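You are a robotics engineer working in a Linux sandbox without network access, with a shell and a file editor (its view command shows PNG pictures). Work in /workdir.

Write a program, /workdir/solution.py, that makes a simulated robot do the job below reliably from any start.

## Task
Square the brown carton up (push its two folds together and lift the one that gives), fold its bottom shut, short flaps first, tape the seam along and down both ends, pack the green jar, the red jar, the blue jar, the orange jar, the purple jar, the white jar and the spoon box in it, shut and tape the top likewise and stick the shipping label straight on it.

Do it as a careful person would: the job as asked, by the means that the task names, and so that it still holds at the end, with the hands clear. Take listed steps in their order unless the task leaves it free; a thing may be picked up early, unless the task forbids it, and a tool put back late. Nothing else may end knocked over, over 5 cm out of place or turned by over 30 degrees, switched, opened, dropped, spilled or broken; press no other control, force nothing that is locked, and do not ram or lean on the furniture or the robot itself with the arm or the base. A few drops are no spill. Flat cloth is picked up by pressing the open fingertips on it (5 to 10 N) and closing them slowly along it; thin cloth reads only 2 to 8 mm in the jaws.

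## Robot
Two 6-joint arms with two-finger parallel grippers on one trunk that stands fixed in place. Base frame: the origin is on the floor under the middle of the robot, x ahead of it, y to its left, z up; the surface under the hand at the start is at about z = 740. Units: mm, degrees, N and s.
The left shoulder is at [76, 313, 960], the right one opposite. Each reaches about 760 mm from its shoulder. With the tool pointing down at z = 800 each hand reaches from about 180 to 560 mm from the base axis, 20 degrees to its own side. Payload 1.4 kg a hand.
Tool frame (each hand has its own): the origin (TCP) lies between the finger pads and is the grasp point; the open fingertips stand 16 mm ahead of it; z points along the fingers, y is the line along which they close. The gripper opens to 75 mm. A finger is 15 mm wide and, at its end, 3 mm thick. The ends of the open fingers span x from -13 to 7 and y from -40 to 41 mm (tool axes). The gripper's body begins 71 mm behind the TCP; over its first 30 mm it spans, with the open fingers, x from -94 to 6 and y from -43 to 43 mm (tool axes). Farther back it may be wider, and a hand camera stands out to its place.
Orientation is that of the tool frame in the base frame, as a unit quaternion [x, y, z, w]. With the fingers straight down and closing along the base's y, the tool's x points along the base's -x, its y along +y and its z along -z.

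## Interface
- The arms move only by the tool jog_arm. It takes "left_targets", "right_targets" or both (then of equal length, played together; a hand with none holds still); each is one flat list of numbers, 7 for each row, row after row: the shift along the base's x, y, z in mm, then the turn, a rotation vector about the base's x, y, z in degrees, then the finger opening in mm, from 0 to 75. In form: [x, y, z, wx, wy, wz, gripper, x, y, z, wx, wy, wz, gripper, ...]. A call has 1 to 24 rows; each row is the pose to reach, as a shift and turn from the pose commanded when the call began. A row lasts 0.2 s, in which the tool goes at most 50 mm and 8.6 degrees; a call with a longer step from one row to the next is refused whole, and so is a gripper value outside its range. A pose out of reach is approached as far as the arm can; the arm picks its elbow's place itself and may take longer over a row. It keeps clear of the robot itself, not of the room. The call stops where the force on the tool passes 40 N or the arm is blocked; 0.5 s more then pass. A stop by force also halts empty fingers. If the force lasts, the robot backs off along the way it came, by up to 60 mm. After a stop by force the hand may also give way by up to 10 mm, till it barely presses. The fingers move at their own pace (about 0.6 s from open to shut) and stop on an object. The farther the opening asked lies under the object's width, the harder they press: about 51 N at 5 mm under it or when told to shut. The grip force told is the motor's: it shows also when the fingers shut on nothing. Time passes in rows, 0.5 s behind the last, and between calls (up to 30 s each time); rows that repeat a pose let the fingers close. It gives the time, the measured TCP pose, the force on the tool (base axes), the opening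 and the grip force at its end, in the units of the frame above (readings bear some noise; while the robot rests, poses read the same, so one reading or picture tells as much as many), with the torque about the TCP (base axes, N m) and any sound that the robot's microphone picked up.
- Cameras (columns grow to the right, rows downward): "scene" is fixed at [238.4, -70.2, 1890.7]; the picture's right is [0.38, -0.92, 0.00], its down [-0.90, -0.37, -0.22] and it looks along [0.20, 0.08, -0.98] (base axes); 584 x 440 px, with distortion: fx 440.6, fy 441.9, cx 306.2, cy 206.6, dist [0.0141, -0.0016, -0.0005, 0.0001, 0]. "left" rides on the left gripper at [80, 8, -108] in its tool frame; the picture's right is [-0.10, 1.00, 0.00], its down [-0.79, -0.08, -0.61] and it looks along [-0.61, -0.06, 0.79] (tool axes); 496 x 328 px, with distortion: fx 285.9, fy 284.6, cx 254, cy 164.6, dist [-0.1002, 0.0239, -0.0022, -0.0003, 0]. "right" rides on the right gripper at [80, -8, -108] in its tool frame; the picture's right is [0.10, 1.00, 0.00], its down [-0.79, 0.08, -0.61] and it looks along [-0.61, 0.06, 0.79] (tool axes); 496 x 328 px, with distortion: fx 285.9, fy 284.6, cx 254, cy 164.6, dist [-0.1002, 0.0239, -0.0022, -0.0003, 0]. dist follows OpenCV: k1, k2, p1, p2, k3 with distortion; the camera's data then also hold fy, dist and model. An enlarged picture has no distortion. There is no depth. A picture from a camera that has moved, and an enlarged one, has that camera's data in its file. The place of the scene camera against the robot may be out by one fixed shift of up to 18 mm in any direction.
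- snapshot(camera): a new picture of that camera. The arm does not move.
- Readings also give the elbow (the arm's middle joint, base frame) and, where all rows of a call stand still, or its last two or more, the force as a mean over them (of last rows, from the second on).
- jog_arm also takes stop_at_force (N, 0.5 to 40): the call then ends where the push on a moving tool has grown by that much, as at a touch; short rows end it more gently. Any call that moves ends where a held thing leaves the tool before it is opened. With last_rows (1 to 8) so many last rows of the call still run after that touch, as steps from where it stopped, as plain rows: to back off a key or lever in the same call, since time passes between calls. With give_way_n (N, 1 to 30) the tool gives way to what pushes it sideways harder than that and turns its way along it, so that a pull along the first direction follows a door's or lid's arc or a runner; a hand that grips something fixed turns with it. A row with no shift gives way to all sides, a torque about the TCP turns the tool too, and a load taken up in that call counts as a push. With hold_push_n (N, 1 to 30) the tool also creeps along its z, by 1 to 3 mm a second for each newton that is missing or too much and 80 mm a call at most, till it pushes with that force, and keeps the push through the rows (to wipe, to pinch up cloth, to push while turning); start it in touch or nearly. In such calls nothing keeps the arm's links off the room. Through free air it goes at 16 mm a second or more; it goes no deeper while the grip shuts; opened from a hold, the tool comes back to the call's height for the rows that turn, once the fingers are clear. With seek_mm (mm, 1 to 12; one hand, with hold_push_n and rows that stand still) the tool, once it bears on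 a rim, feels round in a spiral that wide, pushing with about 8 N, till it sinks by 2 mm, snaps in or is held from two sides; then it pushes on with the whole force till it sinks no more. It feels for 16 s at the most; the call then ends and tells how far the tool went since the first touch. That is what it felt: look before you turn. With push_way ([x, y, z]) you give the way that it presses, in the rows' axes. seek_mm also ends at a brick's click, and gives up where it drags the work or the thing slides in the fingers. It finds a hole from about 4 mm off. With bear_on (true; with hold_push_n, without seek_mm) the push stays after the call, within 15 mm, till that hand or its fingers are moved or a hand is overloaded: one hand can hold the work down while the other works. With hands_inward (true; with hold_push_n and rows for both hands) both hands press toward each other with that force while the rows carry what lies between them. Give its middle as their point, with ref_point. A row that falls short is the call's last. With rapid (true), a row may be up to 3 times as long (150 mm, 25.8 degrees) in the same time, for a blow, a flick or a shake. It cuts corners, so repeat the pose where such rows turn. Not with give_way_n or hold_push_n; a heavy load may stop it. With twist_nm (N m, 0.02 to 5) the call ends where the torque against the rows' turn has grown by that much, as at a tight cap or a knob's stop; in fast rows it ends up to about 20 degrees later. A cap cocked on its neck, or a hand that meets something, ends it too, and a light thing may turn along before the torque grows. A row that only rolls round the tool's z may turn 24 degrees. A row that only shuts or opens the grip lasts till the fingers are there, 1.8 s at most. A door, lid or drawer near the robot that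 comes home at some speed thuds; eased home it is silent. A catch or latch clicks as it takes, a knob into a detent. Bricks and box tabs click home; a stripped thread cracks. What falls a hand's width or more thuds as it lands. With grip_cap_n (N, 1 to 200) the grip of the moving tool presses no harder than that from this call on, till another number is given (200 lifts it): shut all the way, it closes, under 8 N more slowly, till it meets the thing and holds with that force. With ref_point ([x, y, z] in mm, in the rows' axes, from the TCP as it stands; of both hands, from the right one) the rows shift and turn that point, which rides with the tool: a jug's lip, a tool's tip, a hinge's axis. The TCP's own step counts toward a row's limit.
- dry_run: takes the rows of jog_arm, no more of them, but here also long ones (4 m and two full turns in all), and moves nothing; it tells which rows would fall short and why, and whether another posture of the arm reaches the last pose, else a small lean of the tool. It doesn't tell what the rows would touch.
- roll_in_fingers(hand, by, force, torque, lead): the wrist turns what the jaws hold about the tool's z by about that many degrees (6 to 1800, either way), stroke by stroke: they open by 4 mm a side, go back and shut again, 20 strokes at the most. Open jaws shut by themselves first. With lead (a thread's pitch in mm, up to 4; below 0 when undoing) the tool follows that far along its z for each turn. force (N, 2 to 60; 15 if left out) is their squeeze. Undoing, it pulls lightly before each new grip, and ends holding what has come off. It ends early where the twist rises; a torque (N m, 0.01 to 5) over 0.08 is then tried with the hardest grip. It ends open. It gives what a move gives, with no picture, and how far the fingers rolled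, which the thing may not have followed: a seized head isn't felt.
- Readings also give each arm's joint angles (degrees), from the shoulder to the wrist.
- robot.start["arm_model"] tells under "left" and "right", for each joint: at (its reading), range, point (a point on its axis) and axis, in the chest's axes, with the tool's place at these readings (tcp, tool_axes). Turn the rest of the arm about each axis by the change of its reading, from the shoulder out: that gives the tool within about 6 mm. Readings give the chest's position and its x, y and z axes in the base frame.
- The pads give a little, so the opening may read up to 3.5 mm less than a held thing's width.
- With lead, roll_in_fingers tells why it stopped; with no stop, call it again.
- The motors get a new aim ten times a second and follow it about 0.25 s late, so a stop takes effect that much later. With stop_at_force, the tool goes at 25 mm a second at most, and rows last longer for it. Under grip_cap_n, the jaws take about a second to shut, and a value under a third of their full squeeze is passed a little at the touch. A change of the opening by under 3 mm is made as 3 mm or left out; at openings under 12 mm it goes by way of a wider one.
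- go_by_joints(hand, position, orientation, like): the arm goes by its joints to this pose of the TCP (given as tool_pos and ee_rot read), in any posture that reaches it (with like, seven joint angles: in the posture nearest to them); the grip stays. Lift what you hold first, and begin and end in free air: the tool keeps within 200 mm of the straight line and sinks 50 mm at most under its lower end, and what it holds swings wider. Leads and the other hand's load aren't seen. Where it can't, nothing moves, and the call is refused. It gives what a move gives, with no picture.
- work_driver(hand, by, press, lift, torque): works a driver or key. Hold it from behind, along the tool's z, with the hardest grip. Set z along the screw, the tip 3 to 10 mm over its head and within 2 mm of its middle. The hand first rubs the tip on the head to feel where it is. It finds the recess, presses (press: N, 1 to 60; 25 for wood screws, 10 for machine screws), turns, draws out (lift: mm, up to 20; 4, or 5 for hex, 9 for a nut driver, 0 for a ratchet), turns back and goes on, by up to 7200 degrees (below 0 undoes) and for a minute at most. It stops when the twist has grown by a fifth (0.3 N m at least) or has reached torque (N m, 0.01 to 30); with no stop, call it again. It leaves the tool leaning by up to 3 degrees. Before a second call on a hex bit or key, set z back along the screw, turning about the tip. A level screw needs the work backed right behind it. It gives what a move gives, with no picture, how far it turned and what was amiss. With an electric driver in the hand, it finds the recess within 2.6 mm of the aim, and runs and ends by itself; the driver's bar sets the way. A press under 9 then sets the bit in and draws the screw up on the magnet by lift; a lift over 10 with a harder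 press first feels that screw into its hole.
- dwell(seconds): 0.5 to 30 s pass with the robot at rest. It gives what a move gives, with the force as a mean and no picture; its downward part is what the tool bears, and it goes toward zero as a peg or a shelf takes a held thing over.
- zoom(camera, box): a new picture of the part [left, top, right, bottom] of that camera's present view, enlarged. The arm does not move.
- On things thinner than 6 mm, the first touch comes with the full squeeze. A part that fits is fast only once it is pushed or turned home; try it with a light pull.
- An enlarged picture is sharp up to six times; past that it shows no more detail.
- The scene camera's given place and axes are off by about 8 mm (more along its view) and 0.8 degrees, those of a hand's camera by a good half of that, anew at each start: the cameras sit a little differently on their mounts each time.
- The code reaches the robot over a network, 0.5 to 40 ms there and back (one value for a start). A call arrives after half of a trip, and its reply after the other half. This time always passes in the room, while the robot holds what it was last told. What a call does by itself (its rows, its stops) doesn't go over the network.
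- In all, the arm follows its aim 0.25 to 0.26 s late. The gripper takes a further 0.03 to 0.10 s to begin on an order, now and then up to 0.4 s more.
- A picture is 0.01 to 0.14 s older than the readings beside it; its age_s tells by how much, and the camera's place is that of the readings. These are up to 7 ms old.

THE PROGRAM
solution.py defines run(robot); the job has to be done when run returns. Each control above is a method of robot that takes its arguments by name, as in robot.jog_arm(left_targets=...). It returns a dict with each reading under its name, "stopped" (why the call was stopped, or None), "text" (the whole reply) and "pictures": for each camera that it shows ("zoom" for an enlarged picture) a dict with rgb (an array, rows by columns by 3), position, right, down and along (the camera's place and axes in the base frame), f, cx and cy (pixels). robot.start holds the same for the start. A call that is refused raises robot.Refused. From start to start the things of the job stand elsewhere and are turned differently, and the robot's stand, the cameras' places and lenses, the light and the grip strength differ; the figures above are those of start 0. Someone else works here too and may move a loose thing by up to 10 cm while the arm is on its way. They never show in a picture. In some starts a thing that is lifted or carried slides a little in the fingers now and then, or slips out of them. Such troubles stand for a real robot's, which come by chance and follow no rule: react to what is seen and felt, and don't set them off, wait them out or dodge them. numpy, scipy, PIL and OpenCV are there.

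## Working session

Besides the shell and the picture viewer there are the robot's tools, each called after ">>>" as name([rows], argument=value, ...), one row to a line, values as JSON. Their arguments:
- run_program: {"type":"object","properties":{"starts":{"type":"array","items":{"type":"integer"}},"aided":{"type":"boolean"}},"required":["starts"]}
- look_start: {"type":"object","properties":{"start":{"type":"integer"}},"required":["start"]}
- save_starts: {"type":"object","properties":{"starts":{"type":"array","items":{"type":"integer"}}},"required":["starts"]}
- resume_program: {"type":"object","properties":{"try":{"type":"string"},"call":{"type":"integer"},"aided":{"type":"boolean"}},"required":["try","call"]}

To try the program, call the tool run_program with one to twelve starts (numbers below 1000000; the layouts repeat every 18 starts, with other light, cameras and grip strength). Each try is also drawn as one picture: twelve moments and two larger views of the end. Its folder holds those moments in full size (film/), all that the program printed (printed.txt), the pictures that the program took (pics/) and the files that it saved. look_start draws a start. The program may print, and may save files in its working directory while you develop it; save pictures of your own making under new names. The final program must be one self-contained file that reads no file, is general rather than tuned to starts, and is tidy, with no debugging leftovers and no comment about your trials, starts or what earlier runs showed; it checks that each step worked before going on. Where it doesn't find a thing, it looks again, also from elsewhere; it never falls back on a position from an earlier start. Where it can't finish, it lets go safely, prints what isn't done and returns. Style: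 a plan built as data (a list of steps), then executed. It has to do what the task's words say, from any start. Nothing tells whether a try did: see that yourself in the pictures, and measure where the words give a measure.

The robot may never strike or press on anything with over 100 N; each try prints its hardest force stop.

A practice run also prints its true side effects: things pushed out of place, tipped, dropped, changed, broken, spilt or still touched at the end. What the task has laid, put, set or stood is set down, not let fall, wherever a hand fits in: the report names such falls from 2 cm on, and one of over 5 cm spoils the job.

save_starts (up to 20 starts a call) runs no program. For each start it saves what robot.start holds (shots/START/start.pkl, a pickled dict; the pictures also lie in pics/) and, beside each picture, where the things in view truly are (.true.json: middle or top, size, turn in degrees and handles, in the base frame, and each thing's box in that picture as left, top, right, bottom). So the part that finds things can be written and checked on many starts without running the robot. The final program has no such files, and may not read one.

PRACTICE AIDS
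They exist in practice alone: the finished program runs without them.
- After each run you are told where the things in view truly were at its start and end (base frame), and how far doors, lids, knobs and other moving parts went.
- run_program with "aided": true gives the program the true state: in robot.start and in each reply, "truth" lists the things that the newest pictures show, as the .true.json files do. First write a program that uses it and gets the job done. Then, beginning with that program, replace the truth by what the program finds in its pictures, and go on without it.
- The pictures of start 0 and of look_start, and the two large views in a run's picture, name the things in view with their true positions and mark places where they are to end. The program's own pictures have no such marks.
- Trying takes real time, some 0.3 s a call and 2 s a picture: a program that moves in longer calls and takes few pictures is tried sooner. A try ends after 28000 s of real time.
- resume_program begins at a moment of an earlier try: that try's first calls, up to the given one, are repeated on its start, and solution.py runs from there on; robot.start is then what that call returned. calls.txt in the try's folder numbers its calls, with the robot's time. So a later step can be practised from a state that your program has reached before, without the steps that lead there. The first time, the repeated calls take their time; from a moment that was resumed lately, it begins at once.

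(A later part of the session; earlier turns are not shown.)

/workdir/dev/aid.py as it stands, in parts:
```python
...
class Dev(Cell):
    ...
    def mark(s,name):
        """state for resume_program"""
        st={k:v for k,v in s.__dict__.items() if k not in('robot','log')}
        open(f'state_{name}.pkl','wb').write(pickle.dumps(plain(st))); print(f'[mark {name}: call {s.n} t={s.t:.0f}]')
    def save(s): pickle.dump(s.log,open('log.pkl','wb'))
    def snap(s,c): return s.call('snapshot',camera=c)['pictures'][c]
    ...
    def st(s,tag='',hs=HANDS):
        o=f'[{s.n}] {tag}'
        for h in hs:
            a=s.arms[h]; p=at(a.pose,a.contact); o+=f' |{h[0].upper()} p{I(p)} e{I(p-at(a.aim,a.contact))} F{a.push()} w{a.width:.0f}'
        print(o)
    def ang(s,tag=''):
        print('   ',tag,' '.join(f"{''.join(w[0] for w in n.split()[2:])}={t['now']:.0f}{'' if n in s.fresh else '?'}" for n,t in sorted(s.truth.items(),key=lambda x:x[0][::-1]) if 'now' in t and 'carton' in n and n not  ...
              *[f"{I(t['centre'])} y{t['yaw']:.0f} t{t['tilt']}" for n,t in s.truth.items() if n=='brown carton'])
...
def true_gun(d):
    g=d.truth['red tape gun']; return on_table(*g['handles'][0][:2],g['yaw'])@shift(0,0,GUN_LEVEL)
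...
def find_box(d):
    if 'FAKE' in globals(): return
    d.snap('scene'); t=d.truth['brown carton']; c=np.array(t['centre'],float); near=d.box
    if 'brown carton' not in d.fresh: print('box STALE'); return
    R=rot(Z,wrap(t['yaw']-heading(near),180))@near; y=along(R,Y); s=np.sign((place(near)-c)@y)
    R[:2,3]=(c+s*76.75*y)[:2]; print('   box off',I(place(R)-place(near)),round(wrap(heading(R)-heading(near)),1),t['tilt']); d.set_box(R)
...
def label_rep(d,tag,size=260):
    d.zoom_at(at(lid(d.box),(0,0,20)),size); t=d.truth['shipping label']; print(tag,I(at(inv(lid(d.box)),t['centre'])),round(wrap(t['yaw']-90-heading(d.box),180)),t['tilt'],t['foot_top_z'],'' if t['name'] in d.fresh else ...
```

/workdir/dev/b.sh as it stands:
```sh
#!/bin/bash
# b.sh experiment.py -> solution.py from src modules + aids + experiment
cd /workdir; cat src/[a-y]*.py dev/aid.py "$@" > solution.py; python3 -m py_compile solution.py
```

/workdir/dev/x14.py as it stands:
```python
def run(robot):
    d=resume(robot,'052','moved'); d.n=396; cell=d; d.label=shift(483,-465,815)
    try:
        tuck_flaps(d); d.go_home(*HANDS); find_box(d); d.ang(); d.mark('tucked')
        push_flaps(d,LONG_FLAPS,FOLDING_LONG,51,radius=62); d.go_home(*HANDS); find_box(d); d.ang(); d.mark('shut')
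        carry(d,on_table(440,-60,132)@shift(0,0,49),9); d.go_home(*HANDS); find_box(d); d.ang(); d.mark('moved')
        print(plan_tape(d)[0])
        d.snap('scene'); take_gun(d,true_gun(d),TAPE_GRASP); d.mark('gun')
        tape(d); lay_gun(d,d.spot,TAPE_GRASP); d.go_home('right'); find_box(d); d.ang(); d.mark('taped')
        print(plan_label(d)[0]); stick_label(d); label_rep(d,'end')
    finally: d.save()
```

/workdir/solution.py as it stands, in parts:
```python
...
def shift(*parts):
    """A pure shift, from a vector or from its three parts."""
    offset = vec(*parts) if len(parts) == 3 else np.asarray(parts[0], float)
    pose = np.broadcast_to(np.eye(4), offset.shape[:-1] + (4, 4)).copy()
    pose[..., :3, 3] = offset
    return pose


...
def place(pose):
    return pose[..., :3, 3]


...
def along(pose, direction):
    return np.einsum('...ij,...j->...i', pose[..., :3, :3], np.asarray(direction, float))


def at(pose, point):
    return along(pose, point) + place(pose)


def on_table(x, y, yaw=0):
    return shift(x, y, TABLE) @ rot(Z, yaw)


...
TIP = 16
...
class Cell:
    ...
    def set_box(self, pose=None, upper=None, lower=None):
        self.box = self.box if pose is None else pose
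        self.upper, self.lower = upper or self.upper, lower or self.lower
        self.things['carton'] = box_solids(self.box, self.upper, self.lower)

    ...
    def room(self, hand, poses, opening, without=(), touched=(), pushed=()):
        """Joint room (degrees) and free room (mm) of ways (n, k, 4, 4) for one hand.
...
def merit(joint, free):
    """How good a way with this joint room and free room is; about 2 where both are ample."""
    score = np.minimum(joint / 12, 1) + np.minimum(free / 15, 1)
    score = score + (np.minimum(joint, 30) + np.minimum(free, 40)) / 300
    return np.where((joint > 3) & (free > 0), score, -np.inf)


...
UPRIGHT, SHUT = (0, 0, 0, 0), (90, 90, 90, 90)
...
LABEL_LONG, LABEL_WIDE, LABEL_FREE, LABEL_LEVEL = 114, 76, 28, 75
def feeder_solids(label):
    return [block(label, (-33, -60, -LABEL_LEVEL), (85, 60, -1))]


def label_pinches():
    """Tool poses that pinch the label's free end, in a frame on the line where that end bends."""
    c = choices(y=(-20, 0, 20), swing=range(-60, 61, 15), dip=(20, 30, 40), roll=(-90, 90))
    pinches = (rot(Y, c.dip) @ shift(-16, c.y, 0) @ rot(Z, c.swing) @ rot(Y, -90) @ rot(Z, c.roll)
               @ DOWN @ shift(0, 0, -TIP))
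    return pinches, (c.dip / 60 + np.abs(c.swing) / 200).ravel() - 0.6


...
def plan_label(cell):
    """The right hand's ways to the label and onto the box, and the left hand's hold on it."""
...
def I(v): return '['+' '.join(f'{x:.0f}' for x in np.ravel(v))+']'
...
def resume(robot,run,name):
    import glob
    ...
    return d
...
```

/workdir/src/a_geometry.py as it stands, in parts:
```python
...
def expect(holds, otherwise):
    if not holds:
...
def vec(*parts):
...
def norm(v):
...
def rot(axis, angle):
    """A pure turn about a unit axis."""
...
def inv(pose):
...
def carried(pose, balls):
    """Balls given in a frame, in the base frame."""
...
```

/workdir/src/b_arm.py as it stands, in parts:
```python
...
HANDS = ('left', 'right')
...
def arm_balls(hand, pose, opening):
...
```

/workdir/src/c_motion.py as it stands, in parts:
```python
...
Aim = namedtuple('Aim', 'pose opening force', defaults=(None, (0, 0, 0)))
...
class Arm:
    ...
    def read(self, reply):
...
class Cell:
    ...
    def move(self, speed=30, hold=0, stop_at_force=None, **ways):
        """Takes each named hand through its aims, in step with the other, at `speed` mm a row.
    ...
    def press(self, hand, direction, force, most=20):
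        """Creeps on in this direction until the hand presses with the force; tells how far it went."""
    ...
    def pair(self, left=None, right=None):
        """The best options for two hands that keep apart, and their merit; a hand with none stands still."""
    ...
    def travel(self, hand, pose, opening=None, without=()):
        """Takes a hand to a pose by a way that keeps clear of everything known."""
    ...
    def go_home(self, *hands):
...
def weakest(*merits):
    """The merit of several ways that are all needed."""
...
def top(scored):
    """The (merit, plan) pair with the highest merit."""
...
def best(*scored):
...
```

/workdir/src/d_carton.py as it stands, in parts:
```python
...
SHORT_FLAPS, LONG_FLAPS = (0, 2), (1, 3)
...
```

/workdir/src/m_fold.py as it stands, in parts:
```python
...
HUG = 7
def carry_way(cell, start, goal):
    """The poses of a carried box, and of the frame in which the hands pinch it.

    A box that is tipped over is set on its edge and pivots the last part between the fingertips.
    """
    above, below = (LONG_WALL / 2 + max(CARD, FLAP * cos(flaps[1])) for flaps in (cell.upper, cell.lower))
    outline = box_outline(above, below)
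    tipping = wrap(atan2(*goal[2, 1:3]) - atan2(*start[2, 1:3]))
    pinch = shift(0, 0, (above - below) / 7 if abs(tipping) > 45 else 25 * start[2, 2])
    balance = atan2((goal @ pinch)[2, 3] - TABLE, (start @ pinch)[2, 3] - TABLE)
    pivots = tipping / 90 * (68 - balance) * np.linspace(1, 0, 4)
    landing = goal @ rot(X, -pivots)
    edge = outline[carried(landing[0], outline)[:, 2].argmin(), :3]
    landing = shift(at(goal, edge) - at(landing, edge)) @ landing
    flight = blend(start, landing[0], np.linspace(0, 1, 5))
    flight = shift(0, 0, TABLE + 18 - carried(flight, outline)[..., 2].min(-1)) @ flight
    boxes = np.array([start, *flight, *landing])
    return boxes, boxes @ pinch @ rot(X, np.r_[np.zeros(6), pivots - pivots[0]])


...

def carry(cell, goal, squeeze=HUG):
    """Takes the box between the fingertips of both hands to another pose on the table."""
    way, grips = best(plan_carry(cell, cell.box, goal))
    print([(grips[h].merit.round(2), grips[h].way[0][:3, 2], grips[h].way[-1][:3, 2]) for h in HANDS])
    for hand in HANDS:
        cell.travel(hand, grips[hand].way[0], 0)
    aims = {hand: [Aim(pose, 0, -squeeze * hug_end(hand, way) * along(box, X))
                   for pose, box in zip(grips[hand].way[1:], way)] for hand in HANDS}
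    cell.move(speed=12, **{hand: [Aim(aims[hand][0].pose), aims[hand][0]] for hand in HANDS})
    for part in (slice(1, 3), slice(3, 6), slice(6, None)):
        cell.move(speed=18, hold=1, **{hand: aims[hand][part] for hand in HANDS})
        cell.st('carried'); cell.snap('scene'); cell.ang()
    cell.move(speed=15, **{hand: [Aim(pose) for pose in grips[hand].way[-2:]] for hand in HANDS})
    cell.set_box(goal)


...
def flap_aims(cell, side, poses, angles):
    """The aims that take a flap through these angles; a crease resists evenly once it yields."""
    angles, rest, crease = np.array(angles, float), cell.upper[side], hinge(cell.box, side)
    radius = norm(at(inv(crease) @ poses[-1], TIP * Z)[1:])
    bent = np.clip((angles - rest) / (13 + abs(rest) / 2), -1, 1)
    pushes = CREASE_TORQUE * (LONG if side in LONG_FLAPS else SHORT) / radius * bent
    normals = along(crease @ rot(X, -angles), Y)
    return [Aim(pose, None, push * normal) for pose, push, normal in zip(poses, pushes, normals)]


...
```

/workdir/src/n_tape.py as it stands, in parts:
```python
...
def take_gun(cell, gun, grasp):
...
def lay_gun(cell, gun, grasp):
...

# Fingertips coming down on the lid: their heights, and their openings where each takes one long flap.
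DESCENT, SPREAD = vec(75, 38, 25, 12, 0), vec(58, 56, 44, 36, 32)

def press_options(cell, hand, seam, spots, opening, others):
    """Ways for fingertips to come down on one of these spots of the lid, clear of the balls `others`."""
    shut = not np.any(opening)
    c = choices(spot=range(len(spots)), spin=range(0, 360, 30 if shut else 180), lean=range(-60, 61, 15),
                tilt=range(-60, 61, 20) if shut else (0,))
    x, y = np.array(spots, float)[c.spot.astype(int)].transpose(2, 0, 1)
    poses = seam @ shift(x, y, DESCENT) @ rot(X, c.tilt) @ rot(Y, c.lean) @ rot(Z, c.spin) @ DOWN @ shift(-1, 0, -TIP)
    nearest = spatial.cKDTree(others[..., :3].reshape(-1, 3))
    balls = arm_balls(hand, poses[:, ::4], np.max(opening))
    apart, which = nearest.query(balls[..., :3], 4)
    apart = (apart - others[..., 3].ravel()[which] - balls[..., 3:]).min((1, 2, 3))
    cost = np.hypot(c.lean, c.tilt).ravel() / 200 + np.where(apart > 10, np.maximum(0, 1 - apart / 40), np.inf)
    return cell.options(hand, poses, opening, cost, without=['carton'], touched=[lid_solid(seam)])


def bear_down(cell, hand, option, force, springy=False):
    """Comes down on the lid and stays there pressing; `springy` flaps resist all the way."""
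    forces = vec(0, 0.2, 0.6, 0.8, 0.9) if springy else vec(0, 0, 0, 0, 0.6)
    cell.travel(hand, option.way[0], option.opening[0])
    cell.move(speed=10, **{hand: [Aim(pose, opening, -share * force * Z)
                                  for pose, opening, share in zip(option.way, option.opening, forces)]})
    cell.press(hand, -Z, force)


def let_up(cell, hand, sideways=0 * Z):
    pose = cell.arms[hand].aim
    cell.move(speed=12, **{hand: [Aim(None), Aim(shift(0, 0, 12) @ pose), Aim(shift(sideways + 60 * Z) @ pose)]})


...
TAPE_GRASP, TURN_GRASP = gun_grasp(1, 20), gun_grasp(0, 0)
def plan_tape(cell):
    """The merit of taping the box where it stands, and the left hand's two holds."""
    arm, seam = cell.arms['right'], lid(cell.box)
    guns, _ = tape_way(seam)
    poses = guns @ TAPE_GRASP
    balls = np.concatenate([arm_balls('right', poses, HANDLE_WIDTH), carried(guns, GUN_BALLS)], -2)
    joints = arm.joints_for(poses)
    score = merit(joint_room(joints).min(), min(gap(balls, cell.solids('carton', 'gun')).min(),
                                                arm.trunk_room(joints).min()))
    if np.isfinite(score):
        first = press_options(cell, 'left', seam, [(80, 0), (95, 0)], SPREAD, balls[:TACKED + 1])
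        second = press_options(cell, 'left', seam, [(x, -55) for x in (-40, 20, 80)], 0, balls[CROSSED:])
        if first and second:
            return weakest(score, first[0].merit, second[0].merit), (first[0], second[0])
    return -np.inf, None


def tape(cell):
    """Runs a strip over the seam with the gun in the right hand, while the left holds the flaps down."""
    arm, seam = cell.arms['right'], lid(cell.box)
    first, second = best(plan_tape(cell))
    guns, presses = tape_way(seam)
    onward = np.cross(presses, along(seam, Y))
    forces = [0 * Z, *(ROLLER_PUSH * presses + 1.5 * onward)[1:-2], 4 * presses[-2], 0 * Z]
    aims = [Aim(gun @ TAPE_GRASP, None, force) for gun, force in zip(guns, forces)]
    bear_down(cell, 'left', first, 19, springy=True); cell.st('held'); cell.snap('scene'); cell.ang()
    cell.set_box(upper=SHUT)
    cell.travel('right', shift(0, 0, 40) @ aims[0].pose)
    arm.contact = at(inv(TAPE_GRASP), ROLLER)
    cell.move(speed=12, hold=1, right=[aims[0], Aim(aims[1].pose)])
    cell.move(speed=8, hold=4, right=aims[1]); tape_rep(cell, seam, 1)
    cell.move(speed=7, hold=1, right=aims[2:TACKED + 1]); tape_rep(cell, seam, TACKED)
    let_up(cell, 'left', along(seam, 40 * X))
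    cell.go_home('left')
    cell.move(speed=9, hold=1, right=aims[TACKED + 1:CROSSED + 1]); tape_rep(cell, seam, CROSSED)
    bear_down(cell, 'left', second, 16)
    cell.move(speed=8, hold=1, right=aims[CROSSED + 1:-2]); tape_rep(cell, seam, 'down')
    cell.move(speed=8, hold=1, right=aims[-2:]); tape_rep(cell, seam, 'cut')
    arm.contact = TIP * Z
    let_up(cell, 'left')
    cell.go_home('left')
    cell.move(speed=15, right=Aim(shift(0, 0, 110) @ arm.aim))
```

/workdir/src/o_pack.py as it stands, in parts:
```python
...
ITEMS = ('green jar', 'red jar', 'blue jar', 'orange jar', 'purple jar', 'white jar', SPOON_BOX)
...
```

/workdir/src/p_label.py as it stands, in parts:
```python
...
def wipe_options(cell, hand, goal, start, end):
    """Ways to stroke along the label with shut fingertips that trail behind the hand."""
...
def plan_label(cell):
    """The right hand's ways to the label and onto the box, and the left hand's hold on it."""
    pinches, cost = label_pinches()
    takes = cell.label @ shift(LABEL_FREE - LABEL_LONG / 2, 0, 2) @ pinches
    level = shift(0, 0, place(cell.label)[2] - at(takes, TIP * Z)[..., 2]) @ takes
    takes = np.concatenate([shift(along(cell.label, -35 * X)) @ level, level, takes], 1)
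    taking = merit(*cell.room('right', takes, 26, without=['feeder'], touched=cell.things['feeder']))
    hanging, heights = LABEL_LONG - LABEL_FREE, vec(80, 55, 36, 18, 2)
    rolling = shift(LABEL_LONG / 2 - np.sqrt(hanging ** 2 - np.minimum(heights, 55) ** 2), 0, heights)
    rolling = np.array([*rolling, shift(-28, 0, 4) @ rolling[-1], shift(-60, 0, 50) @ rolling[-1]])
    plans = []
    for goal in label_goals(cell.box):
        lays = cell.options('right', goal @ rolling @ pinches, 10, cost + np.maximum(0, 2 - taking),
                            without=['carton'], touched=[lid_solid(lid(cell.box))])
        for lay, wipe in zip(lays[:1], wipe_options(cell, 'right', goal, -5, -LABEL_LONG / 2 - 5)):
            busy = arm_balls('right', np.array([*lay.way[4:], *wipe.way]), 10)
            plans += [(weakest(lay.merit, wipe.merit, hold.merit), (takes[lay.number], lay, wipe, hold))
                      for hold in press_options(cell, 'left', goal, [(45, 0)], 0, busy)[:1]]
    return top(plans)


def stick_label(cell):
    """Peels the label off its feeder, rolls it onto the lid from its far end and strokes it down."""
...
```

```bash
cd /workdir; ls runs | tail -3; cat > dev/t32.py <<'E'
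import sys,pickle,time; sys.path.insert(0,'/workdir'); sys.path.insert(0,'/workdir/dev')
from solution import *
d=resume(None,'052','moved'); d.label=shift(483,-465,815); cell=d
print([(n,I(place(t[0].pose)),I(t[0].half)) for n,t in d.things.items() if n in('feeder','gun')])
d.things['feeder']=feeder_solids(d.label)
pinches, cost = label_pinches()
takes = cell.label @ shift(LABEL_FREE - LABEL_LONG / 2, 0, 2) @ pinches
level = shift(0, 0, place(cell.label)[2] - at(takes, TIP * Z)[..., 2]) @ takes
takes = np.concatenate([shift(along(cell.label, -35 * X)) @ level, level, takes], 1)
for w in (['feeder'],['feeder','gun']):
    j,f=cell.room('right', takes, 26, without=w, touched=cell.things['feeder']); m=merit(j,f); print(w,np.isfinite(m).sum(),m.max(),j.max(),f.max())
del d.things['gun']
for x,y,yaw in ((440,-60,132),(400,-30,110),(400,-30,90),(400,-60,60),(400,-100,150),(400,-30,30),(400,-30,0)):
    d.set_box(on_table(x,y,yaw)@shift(0,0,49),SHUT,SHUT); t0=time.time(); s,p=plan_label(d); print(x,y,yaw,round(s,2),p and [round(o.merit,2) for o in p[1:]],round(time.time()-t0,1))
E
python3 dev/t32.py
```

```text
051_start6
052_start6
053_start6
[('feeder', '[509 -465 777]', '[59 60 37]'), ('gun', '[321 -392 764]', '[66 11 24]')]
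['feeder'] 66 2.2333333333333334 39.546637150754684 69.51568274368806
['feeder', 'gun'] 84 2.2333333333333334 39.546637150754684 85.36323224767224
440 -60 132 -inf None 0.6
400 -30 110 -inf None 0.6
400 -30 90 1.51 [np.float64(2.28), np.float64(2.2), np.float64(1.14)] 0.6
400 -60 60 -inf None 0.7
400 -100 150 1.74 [np.float64(1.78), np.float64(2.11), np.float64(1.64)] 1.0
400 -30 30 1.96 [np.float64(2.11), np.float64(2.21), np.float64(1.87)] 0.7
400 -30 0 1.43 [np.float64(2.17), np.float64(2.21), np.float64(1.05)] 0.6
```

```bash
cd /workdir; python3 - <<'E'
p='src/p_label.py'; s=open(p).read()
old=s[s.index("        for lay, wipe in zip(lays[:1]"):s.index("    return top(plans)")]
new='''        wipes = wipe_options(cell, 'right', goal, -5, -LABEL_LONG / 2 - 5)
        for lay in lays[:8:2]:
            busy = arm_balls('right', lay.way[4:], 10)
            holds = press_options(cell, 'left', goal, [(45, -15), (45, 15)], 0, busy)[:10]
            score, ways = cell.pair([hold._replace(way=hold.way[-1:], opening=0, number=n)
                                     for n, hold in enumerate(holds)], wipes)
            if ways:
                plans.append((weakest(lay.merit, score),
                              (takes[lay.number], lay, ways['right'], holds[ways['left'].number])))
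'''
s=s.replace(old,new); open(p,'w').write(s)
E
dev/b.sh dev/x14.py; python3 dev/t32.py | tail -7
```

```text
440 -60 132 2.0 [np.float64(1.95), np.float64(2.13), np.float64(2.15)] 4.1
400 -30 110 2.16 [np.float64(2.19), np.float64(2.15), np.float64(2.15)] 5.1
400 -30 90 2.2 [np.float64(2.28), np.float64(2.21), np.float64(2.16)] 4.6
400 -60 60 2.18 [np.float64(2.26), np.float64(2.18), np.float64(2.13)] 4.0
400 -100 150 1.86 [np.float64(1.78), np.float64(2.1), np.float64(2.14)] 6.7
400 -30 30 2.12 [np.float64(2.11), np.float64(2.18), np.float64(2.13)] 3.9
400 -30 0 2.11 [np.float64(2.17), np.float64(2.12), np.float64(2.1)] 6.9
```

```bash
cd /workdir; python3 dev/fake.py 2>&1 | grep -v lw= | tail -8 | cut -c1-170
```

```text
[mark taped: call 518 t=190]
1.999165840903091
1.9538299414774554 2.1294538396532214 2.152332637760327 [-0.1  0.8 -0.6] [-0.   0.4 -0.9] [ 0.2 -0.2 -1. ]
over [-330 239 -23] 48 0 [814.0, 816.0] 
laid [-330 239 -23] 48 0 [814.0, 816.0] 
out [-330 239 -23] 48 0 [814.0, 816.0] 
wiped [-330 239 -23] 48 0 [814.0, 816.0] 
end [-330 239 -23] 48 0 [814.0, 816.0] 
```

>>> resume_program(try="052_start6", call=396, aided=true)

```text
start 6: the program crashed; ended at 841 s after 48 calls; force stops 0; side effects: tape gun is still touched; picture: runs/054_start6/film.png
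truly, at the start (base frame, mm): brown carton middle [373.0, 5.0, 742.0], turned -90.0 degrees; green jar middle [244.0, 161.0, 768.0], turned 162.0 degrees; brown carton inside top [333.0, 5.0, 818.0], turned -90.0 degrees; red jar middle [242.0, 236.0, 768.0], turned 97.0 degrees; blue jar middle [449.0, 180.0, 768.0], turned 134.0 degrees; orange jar middle [317.0, 239.0, 768.0], turned -89.0 degrees; purple jar middle [575.0, 93.0, 768.0], turned -171.0 degrees; white jar middle [446.0, 279.0, 768.0], turned -28.0 degrees; spoon box middle [600.0, 204.0, 756.0], turned 100.0 degrees; shipping label middle [483.0, -465.0, 815.0], turned -90.0 degrees; brown carton front bottom flap middle [289.0, 5.0, 742.0], turned to 0.0 degrees (shut 90.0, open 0.0); brown carton left bottom flap middle [293.0, 40.0, 748.0], turned to 0.0 degrees (shut 90.0, open 0.0); brown carton back bottom flap middle [289.0, -145.0, 751.0], turned to 0.0 degrees (shut 90.0, open 0.0); brown carton left wall middle [373.0, 40.0, 748.0], turned to 2.0 degrees (shut 90.0, open 0.0); brown carton back wall middle [373.0, -145.0, 751.0], turned to 178.0 degrees (shut 90.0, open 0.0); brown carton right bottom flap middle [293.0, -180.0, 744.0], turned to -0.0 degrees (shut 90.0, open 0.0)
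truly, at the end (base frame, mm): brown carton middle [481.0, -13.0, 787.0], turned -71.0 degrees; shipping label middle [483.0, -465.0, 815.0], turned -90.0 degrees; red tape gun middle [375.0, -317.0, 839.0], turned 42.0 degrees; label feeder middle [509.0, -465.0, 777.0], turned -90.0 degrees; brown carton right wall middle [444.0, -145.0, 787.0], turned to 89.6 degrees (shut 90.0, open 0.0); brown carton right top flap middle [432.0, -109.0, 831.0], turned to 86.7 degrees (shut 90.0, open 0.0); bearing bush middle [408.0, -660.0, 749.0], turned -90.0 degrees; red baby shorts middle [434.0, 470.0, 768.0], its own corners (two of the hem, then the upper outer ends) [[416.0, 415.0, 745.0], [380.0, 486.0, 745.0], [438.0, 509.0, 745.0], [470.0, 514.0, 746.0]], the middle of its top edge [425.0, 547.0, 773.0], 33% lying open; brown carton back top flap middle [361.0, -56.0, 860.0], turned to 44.3 degrees (shut 90.0, open 0.0); laundry basket middle [438.0, 475.0, 772.0], turned -90.0 degrees; thumb nut middle [403.0, -730.0, 747.0], turned -90.0 degrees; brown carton front top flap middle [454.0, -23.0, 859.0], turned to 47.0 degrees (shut 90.0, open 0.0); brown carton left wall middle [372.0, 67.0, 787.0], turned to 89.6 degrees (shut 90.0, open 0.0); brown carton left top flap middle [384.0, 31.0, 831.0], turned to 86.9 degrees (shut 90.0, open 0.0)
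truly, parts that move: brown carton front bottom flap turns from 90 (shut) to 0 (open) degrees: 0 at the start, 0 to 0 on the way, 0 at the end; brown carton left bottom flap turns from 90 (shut) to 0 (open) degrees: 0 at the start, 0 to 0 on the way, 0 at the end; brown carton back bottom flap turns from 90 (shut) to 0 (open) degrees: 0 at the start, 0 to 0 on the way, 0 at the end; brown carton left wall turns from 90 (shut) to 0 (open) degrees: 2 at the start, 2 to 89.6 on the way, 89.6 at the end; brown carton back wall turns from 90 (shut) to 0 (open) degrees: 178 at the start, 90.4 to 178 on the way, 90.4 at the end; brown carton right bottom flap turns from 90 (shut) to 0 (open) degrees: -0 at the start, -0 to -0 on the way, -0 at the end; brown carton right top flap turns from 90 (shut) to 0 (open) degrees: 5.4 at the start, 5.4 to 103.1 on the way, 86.7 at the end; brown carton left top flap turns from 90 (shut) to 0 (open) degrees: 5.5 at the start, 5.5 to 101.6 on the way, 86.9 at the end
   lw=90 rw=90 bbf=90? lbf=90? rbf=90? fbf=90? ltf=87 rtf=86 ftf=43? [477 -4 787] y-71 t90
[mark tucked: call 416 t=775]
[420] anchor |L p[416 -20 836] e[-1 6 -7] F[-0.3  0.9 -5.9] w0 |R p[312 -59 896] e[0 1 -1] F[-2.  -1.2  3.2] w0
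     lw=90 rw=90 bbf=90? lbf=90? rbf=90? fbf=90? ltf=90 rtf=90 ftf=90 [477 -4 787] y-71 t90
[422] pushed |L p[416 -20 836] e[-1 6 -7] F[-0.3  0.9 -5.9] w0 |R p[390 -34 839] e[-1 -2 -3] F[-1.9 -1.2 -2. ] w0
     lw=90 rw=90 bbf=90? lbf=90? rbf=90? fbf=90? btf=86 ltf=90 rtf=90 ftf=90 [477 -4 787] y-71 t90
   box off [0 0 0] 0.0 90
     lw=90 rw=90 bbf=90? lbf=90? rbf=90? fbf=90? btf=45 ltf=87 rtf=87 ftf=51 [477 -4 787] y-71 t90
[mark shut: call 426 t=810]
[(np.float64(2.21), array([-0. , -0.7, -0.7]), array([ 0.3, -0.7, -0.7])), (np.float64(2.15), array([ 0.3,  0.7, -0.6]), array([ 0. ,  0.8, -0.6]))]
[430] carried |L p[376 62 835] e[11 -7 6] F[0.4 1.2 3. ] w0 |R p[445 -125 839] e[-18 16 7] F[-0.9  0.4  0.5] w0
     lw=90 rw=90 bbf=90? lbf=90? rbf=90? fbf=90? btf=44 ltf=87 rtf=87 ftf=51 [481 -15 787] y-71 t90
[432] carried |L p[385 17 847] e[22 -9 17] F[-0.8  3.   1.5] w0 |R p[492 -129 842] e[-27 16 10] F[-0.5 -0.   0.1] w0
     lw=90 rw=90 bbf=90? lbf=90? rbf=90? fbf=90? btf=44 ltf=87 rtf=87 ftf=47 [482 -15 787] y-71 t90
[434] carried |L p[388 15 835] e[25 -11 23] F[-0.8  1.2 -0.3] w0 |R p[491 -126 831] e[-28 19 18] F[ 0.2  2.6 -4.6] w0
     lw=90 rw=90 bbf=90? lbf=90? rbf=90? fbf=90? btf=44 ltf=88 rtf=87 ftf=47 [482 -15 787] y-71 t90
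   box off [-32 22 0] -23.0 90
     lw=90 rw=90 bbf=90? lbf=90? rbf=90? fbf=90? btf=44 ltf=87 rtf=87 ftf=47 [481 -13 787] y-71 t90
[mark moved: call 439 t=831]
-inf
[mark gun: call 444 t=841]
Traceback (most recent call last):
  File "solution.py", line 1513, in run
    tape(d); lay_gun(d,d.spot,TAPE_GRASP); d.go_home('right'); find_box(d); d.ang(); d.mark('taped')
    ~~~~^^^
  File "solution.py", line 1140, in tape
    first, second = best(plan_tape(cell))
                    ~~~~^^^^^^^^^^^^^^^^^
  File "solution.py", line 619, in best
    expect(np.isfinite(score), 'there is no room for the hands')
    ~~~~~~^^^^^^^^^^^^^^^^^^^^^^^^^^^^^^^^^^^^^^^^^^^^^^^^^^^^^^
  File "solution.py", line 24, in expect
    raise Trouble(otherwise)
<run_path>.Trouble: there is no room for the hands
```

```bash
cd /workdir; cut -c1-190 runs/054_start6/printed.txt | head -60
```

```text
right 3 [(np.float64(1.9), array([ 0.5, -0.6, -0.7]), array([-0.6, -0.8,  0.2])), (np.float64(1.08), array([-0.2,  0.5, -0.9]), array([-0.3,  0.8,  0.5])), (np.float64(1.51), array([ 0.1, -0
[399]  |L p[412 44 831] e[-3 1 -2] F[-0.1 -0.7 -5.9] w0 |R p[400 -92 832] e[1 -2 -0] F[-0.6  2.9 -4. ] w0
     lw=90 rw=90 bbf=90? lbf=90? rbf=90? fbf=90? ltf=90 rtf=90 [477 -4 787] y-71 t90
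[401]  |L p[409 47 826] e[-5 4 -7] F[ 0.2 -1.6 -5.2] w0 |R p[365 11 825] e[2 -4 -7] F[-0.3  1.4 -2.9] w0
     lw=90 rw=90 bbf=90? lbf=90? rbf=90? fbf=90? ltf=98 rtf=103 [477 -4 787] y-71 t90
[404]  |L p[502 2 900] e[1 -1 1] F[ 0.2  0.2 -0.6] w0 |R p[365 11 825] e[2 -4 -7] F[-0.2  1.3 -3.1] w0
     lw=90 rw=90 bbf=90? lbf=90? rbf=90? fbf=90? ltf=98 rtf=103 [477 -4 787] y-71 t90
[406]  |L p[433 -19 878] e[-1 1 -3] F[-3.1  1.1 -1.8] w0 |R p[364 11 825] e[2 -4 -7] F[-0.2  1.3 -3.1] w0
     lw=90 rw=90 bbf=90? lbf=90? rbf=90? fbf=90? ltf=98 rtf=103 ftf=50 [477 -4 787] y-71 t90
     lw=90 rw=90 bbf=90? lbf=90? rbf=90? fbf=90? ltf=87 rtf=87 ftf=51 [477 -4 787] y-71 t90
[411]  |L p[416 -23 841] e[1 2 -2] F[-0.2 -0.9 -5.4] w0 |R p[348 -350 1027] e[2 1 -1] F[-0.9 -0.2  2.9] w0
     lw=90 rw=90 bbf=90? lbf=90? rbf=90? fbf=90? ltf=90 rtf=89 ftf=86 [477 -4 787] y-71 t90
   box off [0 0 0] 0.0 90
     lw=90 rw=90 bbf=90? lbf=90? rbf=90? fbf=90? ltf=87 rtf=86 ftf=43? [477 -4 787] y-71 t90
[mark tucked: call 416 t=775]
[420] anchor |L p[416 -20 836] e[-1 6 -7] F[-0.3  0.9 -5.9] w0 |R p[312 -59 896] e[0 1 -1] F[-2.  -1.2  3.2] w0
     lw=90 rw=90 bbf=90? lbf=90? rbf=90? fbf=90? ltf=90 rtf=90 ftf=90 [477 -4 787] y-71 t90
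[422] pushed |L p[416 -20 836] e[-1 6 -7] F[-0.3  0.9 -5.9] w0 |R p[390 -34 839] e[-1 -2 -3] F[-1.9 -1.2 -2. ] w0
     lw=90 rw=90 bbf=90? lbf=90? rbf=90? fbf=90? btf=86 ltf=90 rtf=90 ftf=90 [477 -4 787] y-71 t90
   box off [0 0 0] 0.0 90
     lw=90 rw=90 bbf=90? lbf=90? rbf=90? fbf=90? btf=45 ltf=87 rtf=87 ftf=51 [477 -4 787] y-71 t90
[mark shut: call 426 t=810]
[(np.float64(2.21), array([-0. , -0.7, -0.7]), array([ 0.3, -0.7, -0.7])), (np.float64(2.15), array([ 0.3,  0.7, -0.6]), array([ 0. ,  0.8, -0.6]))]
[430] carried |L p[376 62 835] e[11 -7 6] F[0.4 1.2 3. ] w0 |R p[445 -125 839] e[-18 16 7] F[-0.9  0.4  0.5] w0
     lw=90 rw=90 bbf=90? lbf=90? rbf=90? fbf=90? btf=44 ltf=87 rtf=87 ftf=51 [481 -15 787] y-71 t90
[432] carried |L p[385 17 847] e[22 -9 17] F[-0.8  3.   1.5] w0 |R p[492 -129 842] e[-27 16 10] F[-0.5 -0.   0.1] w0
     lw=90 rw=90 bbf=90? lbf=90? rbf=90? fbf=90? btf=44 ltf=87 rtf=87 ftf=47 [482 -15 787] y-71 t90
[434] carried |L p[388 15 835] e[25 -11 23] F[-0.8  1.2 -0.3] w0 |R p[491 -126 831] e[-28 19 18] F[ 0.2  2.6 -4.6] w0
     lw=90 rw=90 bbf=90? lbf=90? rbf=90? fbf=90? btf=44 ltf=88 rtf=87 ftf=47 [482 -15 787] y-71 t90
   box off [-32 22 0] -23.0 90
     lw=90 rw=90 bbf=90? lbf=90? rbf=90? fbf=90? btf=44 ltf=87 rtf=87 ftf=47 [481 -13 787] y-71 t90
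[mark moved: call 439 t=831]
-inf
[mark gun: call 444 t=841]
Traceback (most recent call last):
  File "solution.py", line 1513, in run
    tape(d); lay_gun(d,d.spot,TAPE_GRASP); d.go_home('right'); find_box(d); d.ang(); d.mark('taped')
    ~~~~^^^
  File "solution.py", line 1140, in tape
    first, second = best(plan_tape(cell))
                    ~~~~^^^^^^^^^^^^^^^^^
  File "solution.py", line 619, in best
    expect(np.isfinite(score), 'there is no room for the hands')
    ~~~~~~^^^^^^^^^^^^^^^^^^^^^^^^^^^^^^^^^^^^^^^^^^^^^^^^^^^^^^
  File "solution.py", line 24, in expect
    raise Trouble(otherwise)
<run_path>.Trouble: there is no room for the hands
```

```bash
cd /workdir; python3 - <<'E'
p='src/m_fold.py'; s=open(p).read()
s=s.replace("""    A box that is tipped over is set on its edge and pivots the last part between the fingertips.
""","""    A box that is tipped over is set on its edge and pivots the last part between the fingertips.
    A packed one is too heavy for them and slides.
""")
s=s.replace("else 25 * start[2, 2])","else (5 if cell.packed else 25) * start[2, 2])")
s=s.replace("TABLE + 18 - carried(flight","TABLE + (0 if cell.packed else 18) - carried(flight")
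s=s.replace("def carry(cell, goal, squeeze=HUG):","def carry(cell, goal):").replace("HUG = 7\n\n\n","")
s=s.replace("    aims = {hand: [Aim(pose, 0, -squeeze","    squeeze = 9 if cell.packed else 7\n    aims = {hand: [Aim(pose, 0, -squeeze")
s=s.replace("""    normals = along(crease @ rot(X, -angles), Y)
""","""    pushes[-1] += 4 * (side in LONG_FLAPS)
    normals = along(crease @ rot(X, -angles), Y)
""")
open(p,'w').write(s)
p='src/n_tape.py'; s=open(p).read()
s=s.replace("vec(75, 38, 25, 12, 0), vec(58, 56, 44, 36, 32)","vec(75, 38, 25, 12, 0), vec(66, 66, 54, 46, 42)")
open(p,'w').write(s)
E
cat > dev/x14.py <<'E'
def run(robot):
    d=resume(robot,'054','shut'); d.n=426; cell=d; d.packed=list(ITEMS)
    try:
        carry(d,on_table(440,-60,132)@shift(0,0,49)); d.go_home(*HANDS); find_box(d); d.ang(); d.mark('moved')
        print(plan_tape(d)[0])
        d.snap('scene'); take_gun(d,true_gun(d),TAPE_GRASP); d.mark('gun')
        tape(d); lay_gun(d,d.spot,TAPE_GRASP); d.go_home('right'); find_box(d); d.ang(); d.mark('taped')
        print(plan_label(d)[0]); stick_label(d); label_rep(d,'end')
    finally: d.save()
E
dev/b.sh dev/x14.py; python3 dev/fake.py 2>&1 | grep -v lw= | tail -3 | cut -c1-170
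```

```text
out [-330 239 -23] 48 0 [814.0, 816.0] 
wiped [-330 239 -23] 48 0 [814.0, 816.0] 
end [-330 239 -23] 48 0 [814.0, 816.0] 
```

>>> resume_program(try="054_start6", call=426, aided=true)

```text
start 6: the program ran to its end; ended at 1017 s after 98 calls; force stops 0; side effects: none; picture: runs/055_start6/film.png
truly, at the start (base frame, mm): brown carton middle [373.0, 5.0, 742.0], turned -90.0 degrees; green jar middle [244.0, 161.0, 768.0], turned 162.0 degrees; brown carton inside top [333.0, 5.0, 818.0], turned -90.0 degrees; red jar middle [242.0, 236.0, 768.0], turned 97.0 degrees; blue jar middle [449.0, 180.0, 768.0], turned 134.0 degrees; orange jar middle [317.0, 239.0, 768.0], turned -89.0 degrees; purple jar middle [575.0, 93.0, 768.0], turned -171.0 degrees; white jar middle [446.0, 279.0, 768.0], turned -28.0 degrees; spoon box middle [600.0, 204.0, 756.0], turned 100.0 degrees; shipping label middle [483.0, -465.0, 815.0], turned -90.0 degrees; brown carton front bottom flap middle [289.0, 5.0, 742.0], turned to 0.0 degrees (shut 90.0, open 0.0); brown carton left bottom flap middle [293.0, 40.0, 748.0], turned to 0.0 degrees (shut 90.0, open 0.0); brown carton back bottom flap middle [289.0, -145.0, 751.0], turned to 0.0 degrees (shut 90.0, open 0.0); brown carton left wall middle [373.0, 40.0, 748.0], turned to 2.0 degrees (shut 90.0, open 0.0); brown carton back wall middle [373.0, -145.0, 751.0], turned to 178.0 degrees (shut 90.0, open 0.0); brown carton right bottom flap middle [293.0, -180.0, 744.0], turned to -0.0 degrees (shut 90.0, open 0.0)
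truly, at the end (base frame, mm): brown carton middle [428.0, 42.0, 787.0], turned -57.0 degrees; shipping label middle [329.0, 2.0, 877.0], turned 63.0 degrees; red tape gun middle [370.0, -324.0, 769.0], turned 42.0 degrees; red baby shorts middle [434.0, 470.0, 768.0], its own corners (two of the hem, then the upper outer ends) [[416.0, 415.0, 745.0], [380.0, 486.0, 745.0], [438.0, 509.0, 745.0], [470.0, 514.0, 746.0]], the middle of its top edge [425.0, 547.0, 773.0], 33% lying open; laundry basket middle [438.0, 475.0, 772.0], turned -90.0 degrees; label feeder middle [509.0, -465.0, 777.0], turned -90.0 degrees; brown carton left top flap middle [324.0, 62.0, 831.0], turned to 87.1 degrees (shut 90.0, open 0.0); brown carton right top flap middle [404.0, -62.0, 831.0], turned to 87.2 degrees (shut 90.0, open 0.0); brown carton left wall middle [303.0, 94.0, 787.0], turned to 89.6 degrees (shut 90.0, open 0.0); brown carton right wall middle [425.0, -94.0, 787.0], turned to 89.6 degrees (shut 90.0, open 0.0); brown carton back top flap middle [324.0, -26.0, 858.0], turned to 49.8 degrees (shut 90.0, open 0.0); brown carton front top flap middle [404.0, 27.0, 858.0], turned to 48.2 degrees (shut 90.0, open 0.0); brown carton back wall middle [300.0, -42.0, 787.0], turned to 90.4 degrees (shut 90.0, open 0.0); bearing bush middle [408.0, -660.0, 749.0], turned -90.0 degrees; brown carton back bottom flap middle [332.0, -21.0, 742.0], turned to 90.0 degrees (shut 90.0, open 0.0)
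truly, parts that move: brown carton front bottom flap turns from 90 (shut) to 0 (open) degrees: 0 at the start, 0 to 0 on the way, 0 at the end; brown carton left bottom flap turns from 90 (shut) to 0 (open) degrees: 0 at the start, 0 to 0 on the way, 0 at the end; brown carton back bottom flap turns from 90 (shut) to 0 (open) degrees: 0 at the start, 0 to 90 on the way, 90 at the end; brown carton left wall turns from 90 (shut) to 0 (open) degrees: 2 at the start, 2 to 89.6 on the way, 89.6 at the end; brown carton back wall turns from 90 (shut) to 0 (open) degrees: 178 at the start, 90.4 to 178 on the way, 90.4 at the end; brown carton right bottom flap turns from 90 (shut) to 0 (open) degrees: -0 at the start, -0 to -0 on the way, -0 at the end; brown carton right top flap turns from 90 (shut) to 0 (open) degrees: 5.4 at the start, 5.4 to 103.1 on the way, 87.2 at the end; brown carton left top flap turns from 90 (shut) to 0 (open) degrees: 5.5 at the start, 5.5 to 98.1 on the way, 87.1 at the end
24 796] e[5 -2 4] F[ 5.  -5.4 -0.4] w0 |R p[512 -145 792] e[-7 0 -1] F[-4.4  6.1  1.1] w0
     lw=90 rw=90 bbf=90? lbf=90? rbf=90? fbf=90? btf=44 ltf=87 rtf=87 ftf=51 [499 -12 787] y-50 t90
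   box off [0 -1 0] -2.0 90
     lw=90 rw=90 bbf=90? lbf=90? rbf=90? fbf=90? btf=44 ltf=87 rtf=87 ftf=51 [499 -12 787] y-50 t90
[mark moved: call 439 t=831]
1.711985306496734
[mark gun: call 444 t=841]
[466] held |L p[329 57 758] e[-50 46 -61] F[ 1.7 -1.2 -2.8] w42 |R p[343 -374 821] e[4 0 1] F[-2.2 -1.6  2.3] w22
     lw=90 rw=90 bbf=90? lbf=90? rbf=90? fbf=90? btf=45 ltf=87 rtf=87 ftf=51 [499 -12 787] y-50 t90
1 roller [-88 2 -47] e [98] axis [-3 100 -0] F [4.  1.4 1.1] felt [ 5.1  1.1 -0.8] w 21.9     lw=90 rw=90 bbf=90 lbf=90? rbf=90? fbf=90? btf=44 ltf=87 rtf=87 ftf=51 [476 13 787] y-50 t90
7 roller [23 17 -10] e [70] axis [-3 100 6] F [1.  3.7 1.7] felt [ 0.6  0.6 -1.8] w 21.9     lw=90 rw=90 bbf=90 lbf=90? rbf=90? fbf=90? btf=32 ltf=87 rtf=86 ftf=46 [476 13 787] y-50 t90
9 roller [85 17 -10] e [51] axis [-0 100 6] F [3.6 1.6 1.2] felt [ 3.7 -1.1 -1.4] w 21.9     lw=90 rw=90 bbf=90 lbf=90? rbf=90? fbf=90? btf=34 ltf=86 rtf=86 ftf=40 [457 28 787] y-50 t90
down roller [61 39 -14] e [26] axis [10 99 8] F [2.  0.6 0.4] felt [-0.2 -2.  -2.4] w 21.9     lw=90 rw=90 bbf=90 lbf=90? rbf=90? fbf=90? btf=20 ltf=88 rtf=88 ftf=69 [457 28 787] y-50 t90
cut roller [92 20 -26] e [55] axis [7 100 4] F [7.5 2.3 0.2] felt [ 6.6 -1.2 -3.3] w 21.9     lw=90 rw=90 bbf=90 lbf=90? rbf=90? fbf=90? btf=22 ltf=92 rtf=88 ftf=62 [454 27 787] y-52 t90
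   box off [-73 77 0] -4.0 90
     lw=90 rw=90 bbf=90? lbf=90? rbf=90? fbf=90? btf=34 ltf=86 rtf=86 ftf=41 [429 61 787] y-54 t90
[mark taped: call 503 t=954]
2.1472527978858142
2.170268646574727 2.133330019986014 2.158333333333333 [-0.3  0.8 -0.5] [-0.3  0.5 -0.8] [ 0.2 -0.2 -1. ]
over [18 28 70] -10 23 [883.0, 932.0] 
     lw=90 rw=90 bbf=90 lbf=90? rbf=90? fbf=90? btf=34 ltf=86 rtf=86 ftf=41 [429 61 787] y-54 t90
laid [17 33 35] 22 33 [839.0, 908.0] 
     lw=90 rw=90 bbf=90 lbf=90? rbf=90? fbf=90? btf=57 ltf=87 rtf=88 ftf=41 [428 43 787] y-60 t90
out [19 32 24] 21 7 [836.0, 889.0] 
     lw=90 rw=90 bbf=90 lbf=90? rbf=90? fbf=90? btf=83 ltf=89 rtf=89 ftf=50 [428 42 787] y-57 t90
wiped [10 22 0] 21 3 [835.0, 841.0] 
     lw=90 rw=90 bbf=90 lbf=90? rbf=90? fbf=90? btf=87 ltf=90 rtf=90 ftf=52 [428 42 787] y-57 t90
end [11 39 39] 27 40 [839.0, 914.0] 
     lw=90 rw=90 bbf=90? lbf=90? rbf=90? fbf=90? btf=50 ltf=87 rtf=87 ftf=48 [428 42 787] y-57 t90
```

```bash
cd /workdir; cut -c1-190 runs/055_start6/printed.txt | head -20
```

```text
[(np.float64(2.21), array([-0. , -0.7, -0.7]), array([ 0.3, -0.7, -0.7])), (np.float64(2.13), array([ 0.2,  0.7, -0.7]), array([-0.1,  0.7, -0.7]))]
[430] carried |L p[368 66 795] e[3 -2 4] F[ 3.  -8.2 -1.2] w0 |R p[456 -139 793] e[-7 2 -1] F[-3.   6.4  1. ] w0
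     lw=90 rw=90 bbf=90? lbf=90? rbf=90? fbf=90? btf=44 ltf=87 rtf=87 ftf=51 [483 -7 787] y-67 t90
[432] carried |L p[368 24 796] e[5 -2 4] F[ 5.  -5.4 -0.4] w0 |R p[512 -145 792] e[-7 0 -1] F[-4.4  6.1  1.1] w0
     lw=90 rw=90 bbf=90? lbf=90? rbf=90? fbf=90? btf=44 ltf=87 rtf=87 ftf=51 [499 -12 787] y-50 t90
[434] carried |L p[368 24 796] e[5 -2 4] F[ 5.  -5.4 -0.4] w0 |R p[512 -145 792] e[-7 0 -1] F[-4.4  6.1  1.1] w0
     lw=90 rw=90 bbf=90? lbf=90? rbf=90? fbf=90? btf=44 ltf=87 rtf=87 ftf=51 [499 -12 787] y-50 t90
   box off [0 -1 0] -2.0 90
     lw=90 rw=90 bbf=90? lbf=90? rbf=90? fbf=90? btf=44 ltf=87 rtf=87 ftf=51 [499 -12 787] y-50 t90
[mark moved: call 439 t=831]
1.711985306496734
[mark gun: call 444 t=841]
[466] held |L p[329 57 758] e[-50 46 -61] F[ 1.7 -1.2 -2.8] w42 |R p[343 -374 821] e[4 0 1] F[-2.2 -1.6  2.3] w22
     lw=90 rw=90 bbf=90? lbf=90? rbf=90? fbf=90? btf=45 ltf=87 rtf=87 ftf=51 [499 -12 787] y-50 t90
1 roller [-88 2 -47] e [98] axis [-3 100 -0] F [4.  1.4 1.1] felt [ 5.1  1.1 -0.8] w 21.9     lw=90 rw=90 bbf=90 lbf=90? rbf=90? fbf=90? btf=44 ltf=87 rtf=87 ftf=51 [476 13 787] y-50 t90
7 roller [23 17 -10] e [70] axis [-3 100 6] F [1.  3.7 1.7] felt [ 0.6  0.6 -1.8] w 21.9     lw=90 rw=90 bbf=90 lbf=90? rbf=90? fbf=90? btf=32 ltf=87 rtf=86 ftf=46 [476 13 787] y-50 t90
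9 roller [85 17 -10] e [51] axis [-0 100 6] F [3.6 1.6 1.2] felt [ 3.7 -1.1 -1.4] w 21.9     lw=90 rw=90 bbf=90 lbf=90? rbf=90? fbf=90? btf=34 ltf=86 rtf=86 ftf=40 [457 28 787] y-50 t90
down roller [61 39 -14] e [26] axis [10 99 8] F [2.  0.6 0.4] felt [-0.2 -2.  -2.4] w 21.9     lw=90 rw=90 bbf=90 lbf=90? rbf=90? fbf=90? btf=20 ltf=88 rtf=88 ftf=69 [457 28 787] y-50 t90
cut roller [92 20 -26] e [55] axis [7 100 4] F [7.5 2.3 0.2] felt [ 6.6 -1.2 -3.3] w 21.9     lw=90 rw=90 bbf=90 lbf=90? rbf=90? fbf=90? btf=22 ltf=92 rtf=88 ftf=62 [454 27 787] y-52 t90
   box off [-73 77 0] -4.0 90
```

```bash
cd /workdir; python3 - <<'E'
p='src/n_tape.py'; s=open(p).read()
old=s[s.index("def bear_down("):s.index("def let_up(")]
new='''def bear_down(cell, hand, option, force, springs=(0, 0, 0, 0, 0)):
    """Comes down on the lid, which resists with the forces `springs` on the way, and stays there pressing."""
    cell.travel(hand, option.way[0], option.opening[0])
    aims = [Aim(pose, opening, -spring * Z) for pose, opening, spring in zip(option.way, option.opening, springs)]
    cell.move(speed=10, **{hand: [*aims, Aim(None, None, -0.8 * force * Z)]})
    cell.press(hand, -Z, force, most=8); cell.st('borne', [hand])
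    expect(norm(at(cell.arms[hand].pose - option.way[-1], TIP * Z)) < 18, f'the {hand} hand slid off the lid')


'''
s=s.replace(old,new)
s=s.replace("first, 19, springy=True); cell.st('held')","first, 19, FLAP_SPRINGS)")
s=s.replace("""# Fingertips coming down on the lid: their heights, and their openings where each takes one long flap.
DESCENT, SPREAD = vec(75, 38, 25, 12, 0), vec(66, 66, 54, 46, 42)""","""# Fingertips coming down on the lid: their heights and, where each takes one of the long flaps,
# their opening and the force that the flaps need.
DESCENT, SPREAD, FLAP_SPRINGS = vec(75, 38, 25, 12, 0), vec(66, 66, 54, 46, 42), vec(0, 0, 4, 8, 11)""")
s=s.replace("[(80, 0), (95, 0)], SPREAD","[(72, 0), (86, 0)], SPREAD")
s=s.replace("cost = np.hypot(c.lean, c.tilt).ravel() / 200 + np.where(apart > 10, np.maximum(0, 1 - apart / 40), np.inf)","cost = np.hypot(c.lean, c.tilt).ravel() / 150 + np.where(apart > 10, np.maximum(0, 0.9 - apart / 35), np.inf)")
s=s.replace("    first, second = best(plan_tape(cell))\n","    first, second = best(plan_tape(cell))\n    print([(o.merit.round(2), I(at(inv(seam) @ o.way[-1], TIP * Z)), along(inv(seam), o.way[-1][:3, 2])) for o in (first, second)])\n")
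open(p,'w').write(s)
E
cat > dev/x14.py <<'E'
def run(robot):
    d=resume(robot,'055','gun'); d.n=444; cell=d
    try:
        tape(d); lay_gun(d,d.spot,TAPE_GRASP); d.go_home('right'); find_box(d); d.ang(); d.mark('taped')
        print(plan_label(d)[0]); stick_label(d); label_rep(d,'end')
    finally: d.save()
E
dev/b.sh dev/x14.py; python3 dev/fake.py 2>&1 | cut -c1-220 | head -3
```

```text
[(np.float64(1.7), '[86 0 1]', array([-0.9,  0. , -0.5])), (np.float64(1.7), '[79 -55 1]', array([-0.5,  0.6, -0.7]))]
[454] borne |L p[341 45 774] e[-44 41 -57] F[ 0. -0. -0.] w42
     lw=90 rw=90 bbf=90 lbf=90 rbf=90 fbf=90 btf=44 ltf=87 rtf=87 ftf=51 [499 -12 787] y-50 t90
```

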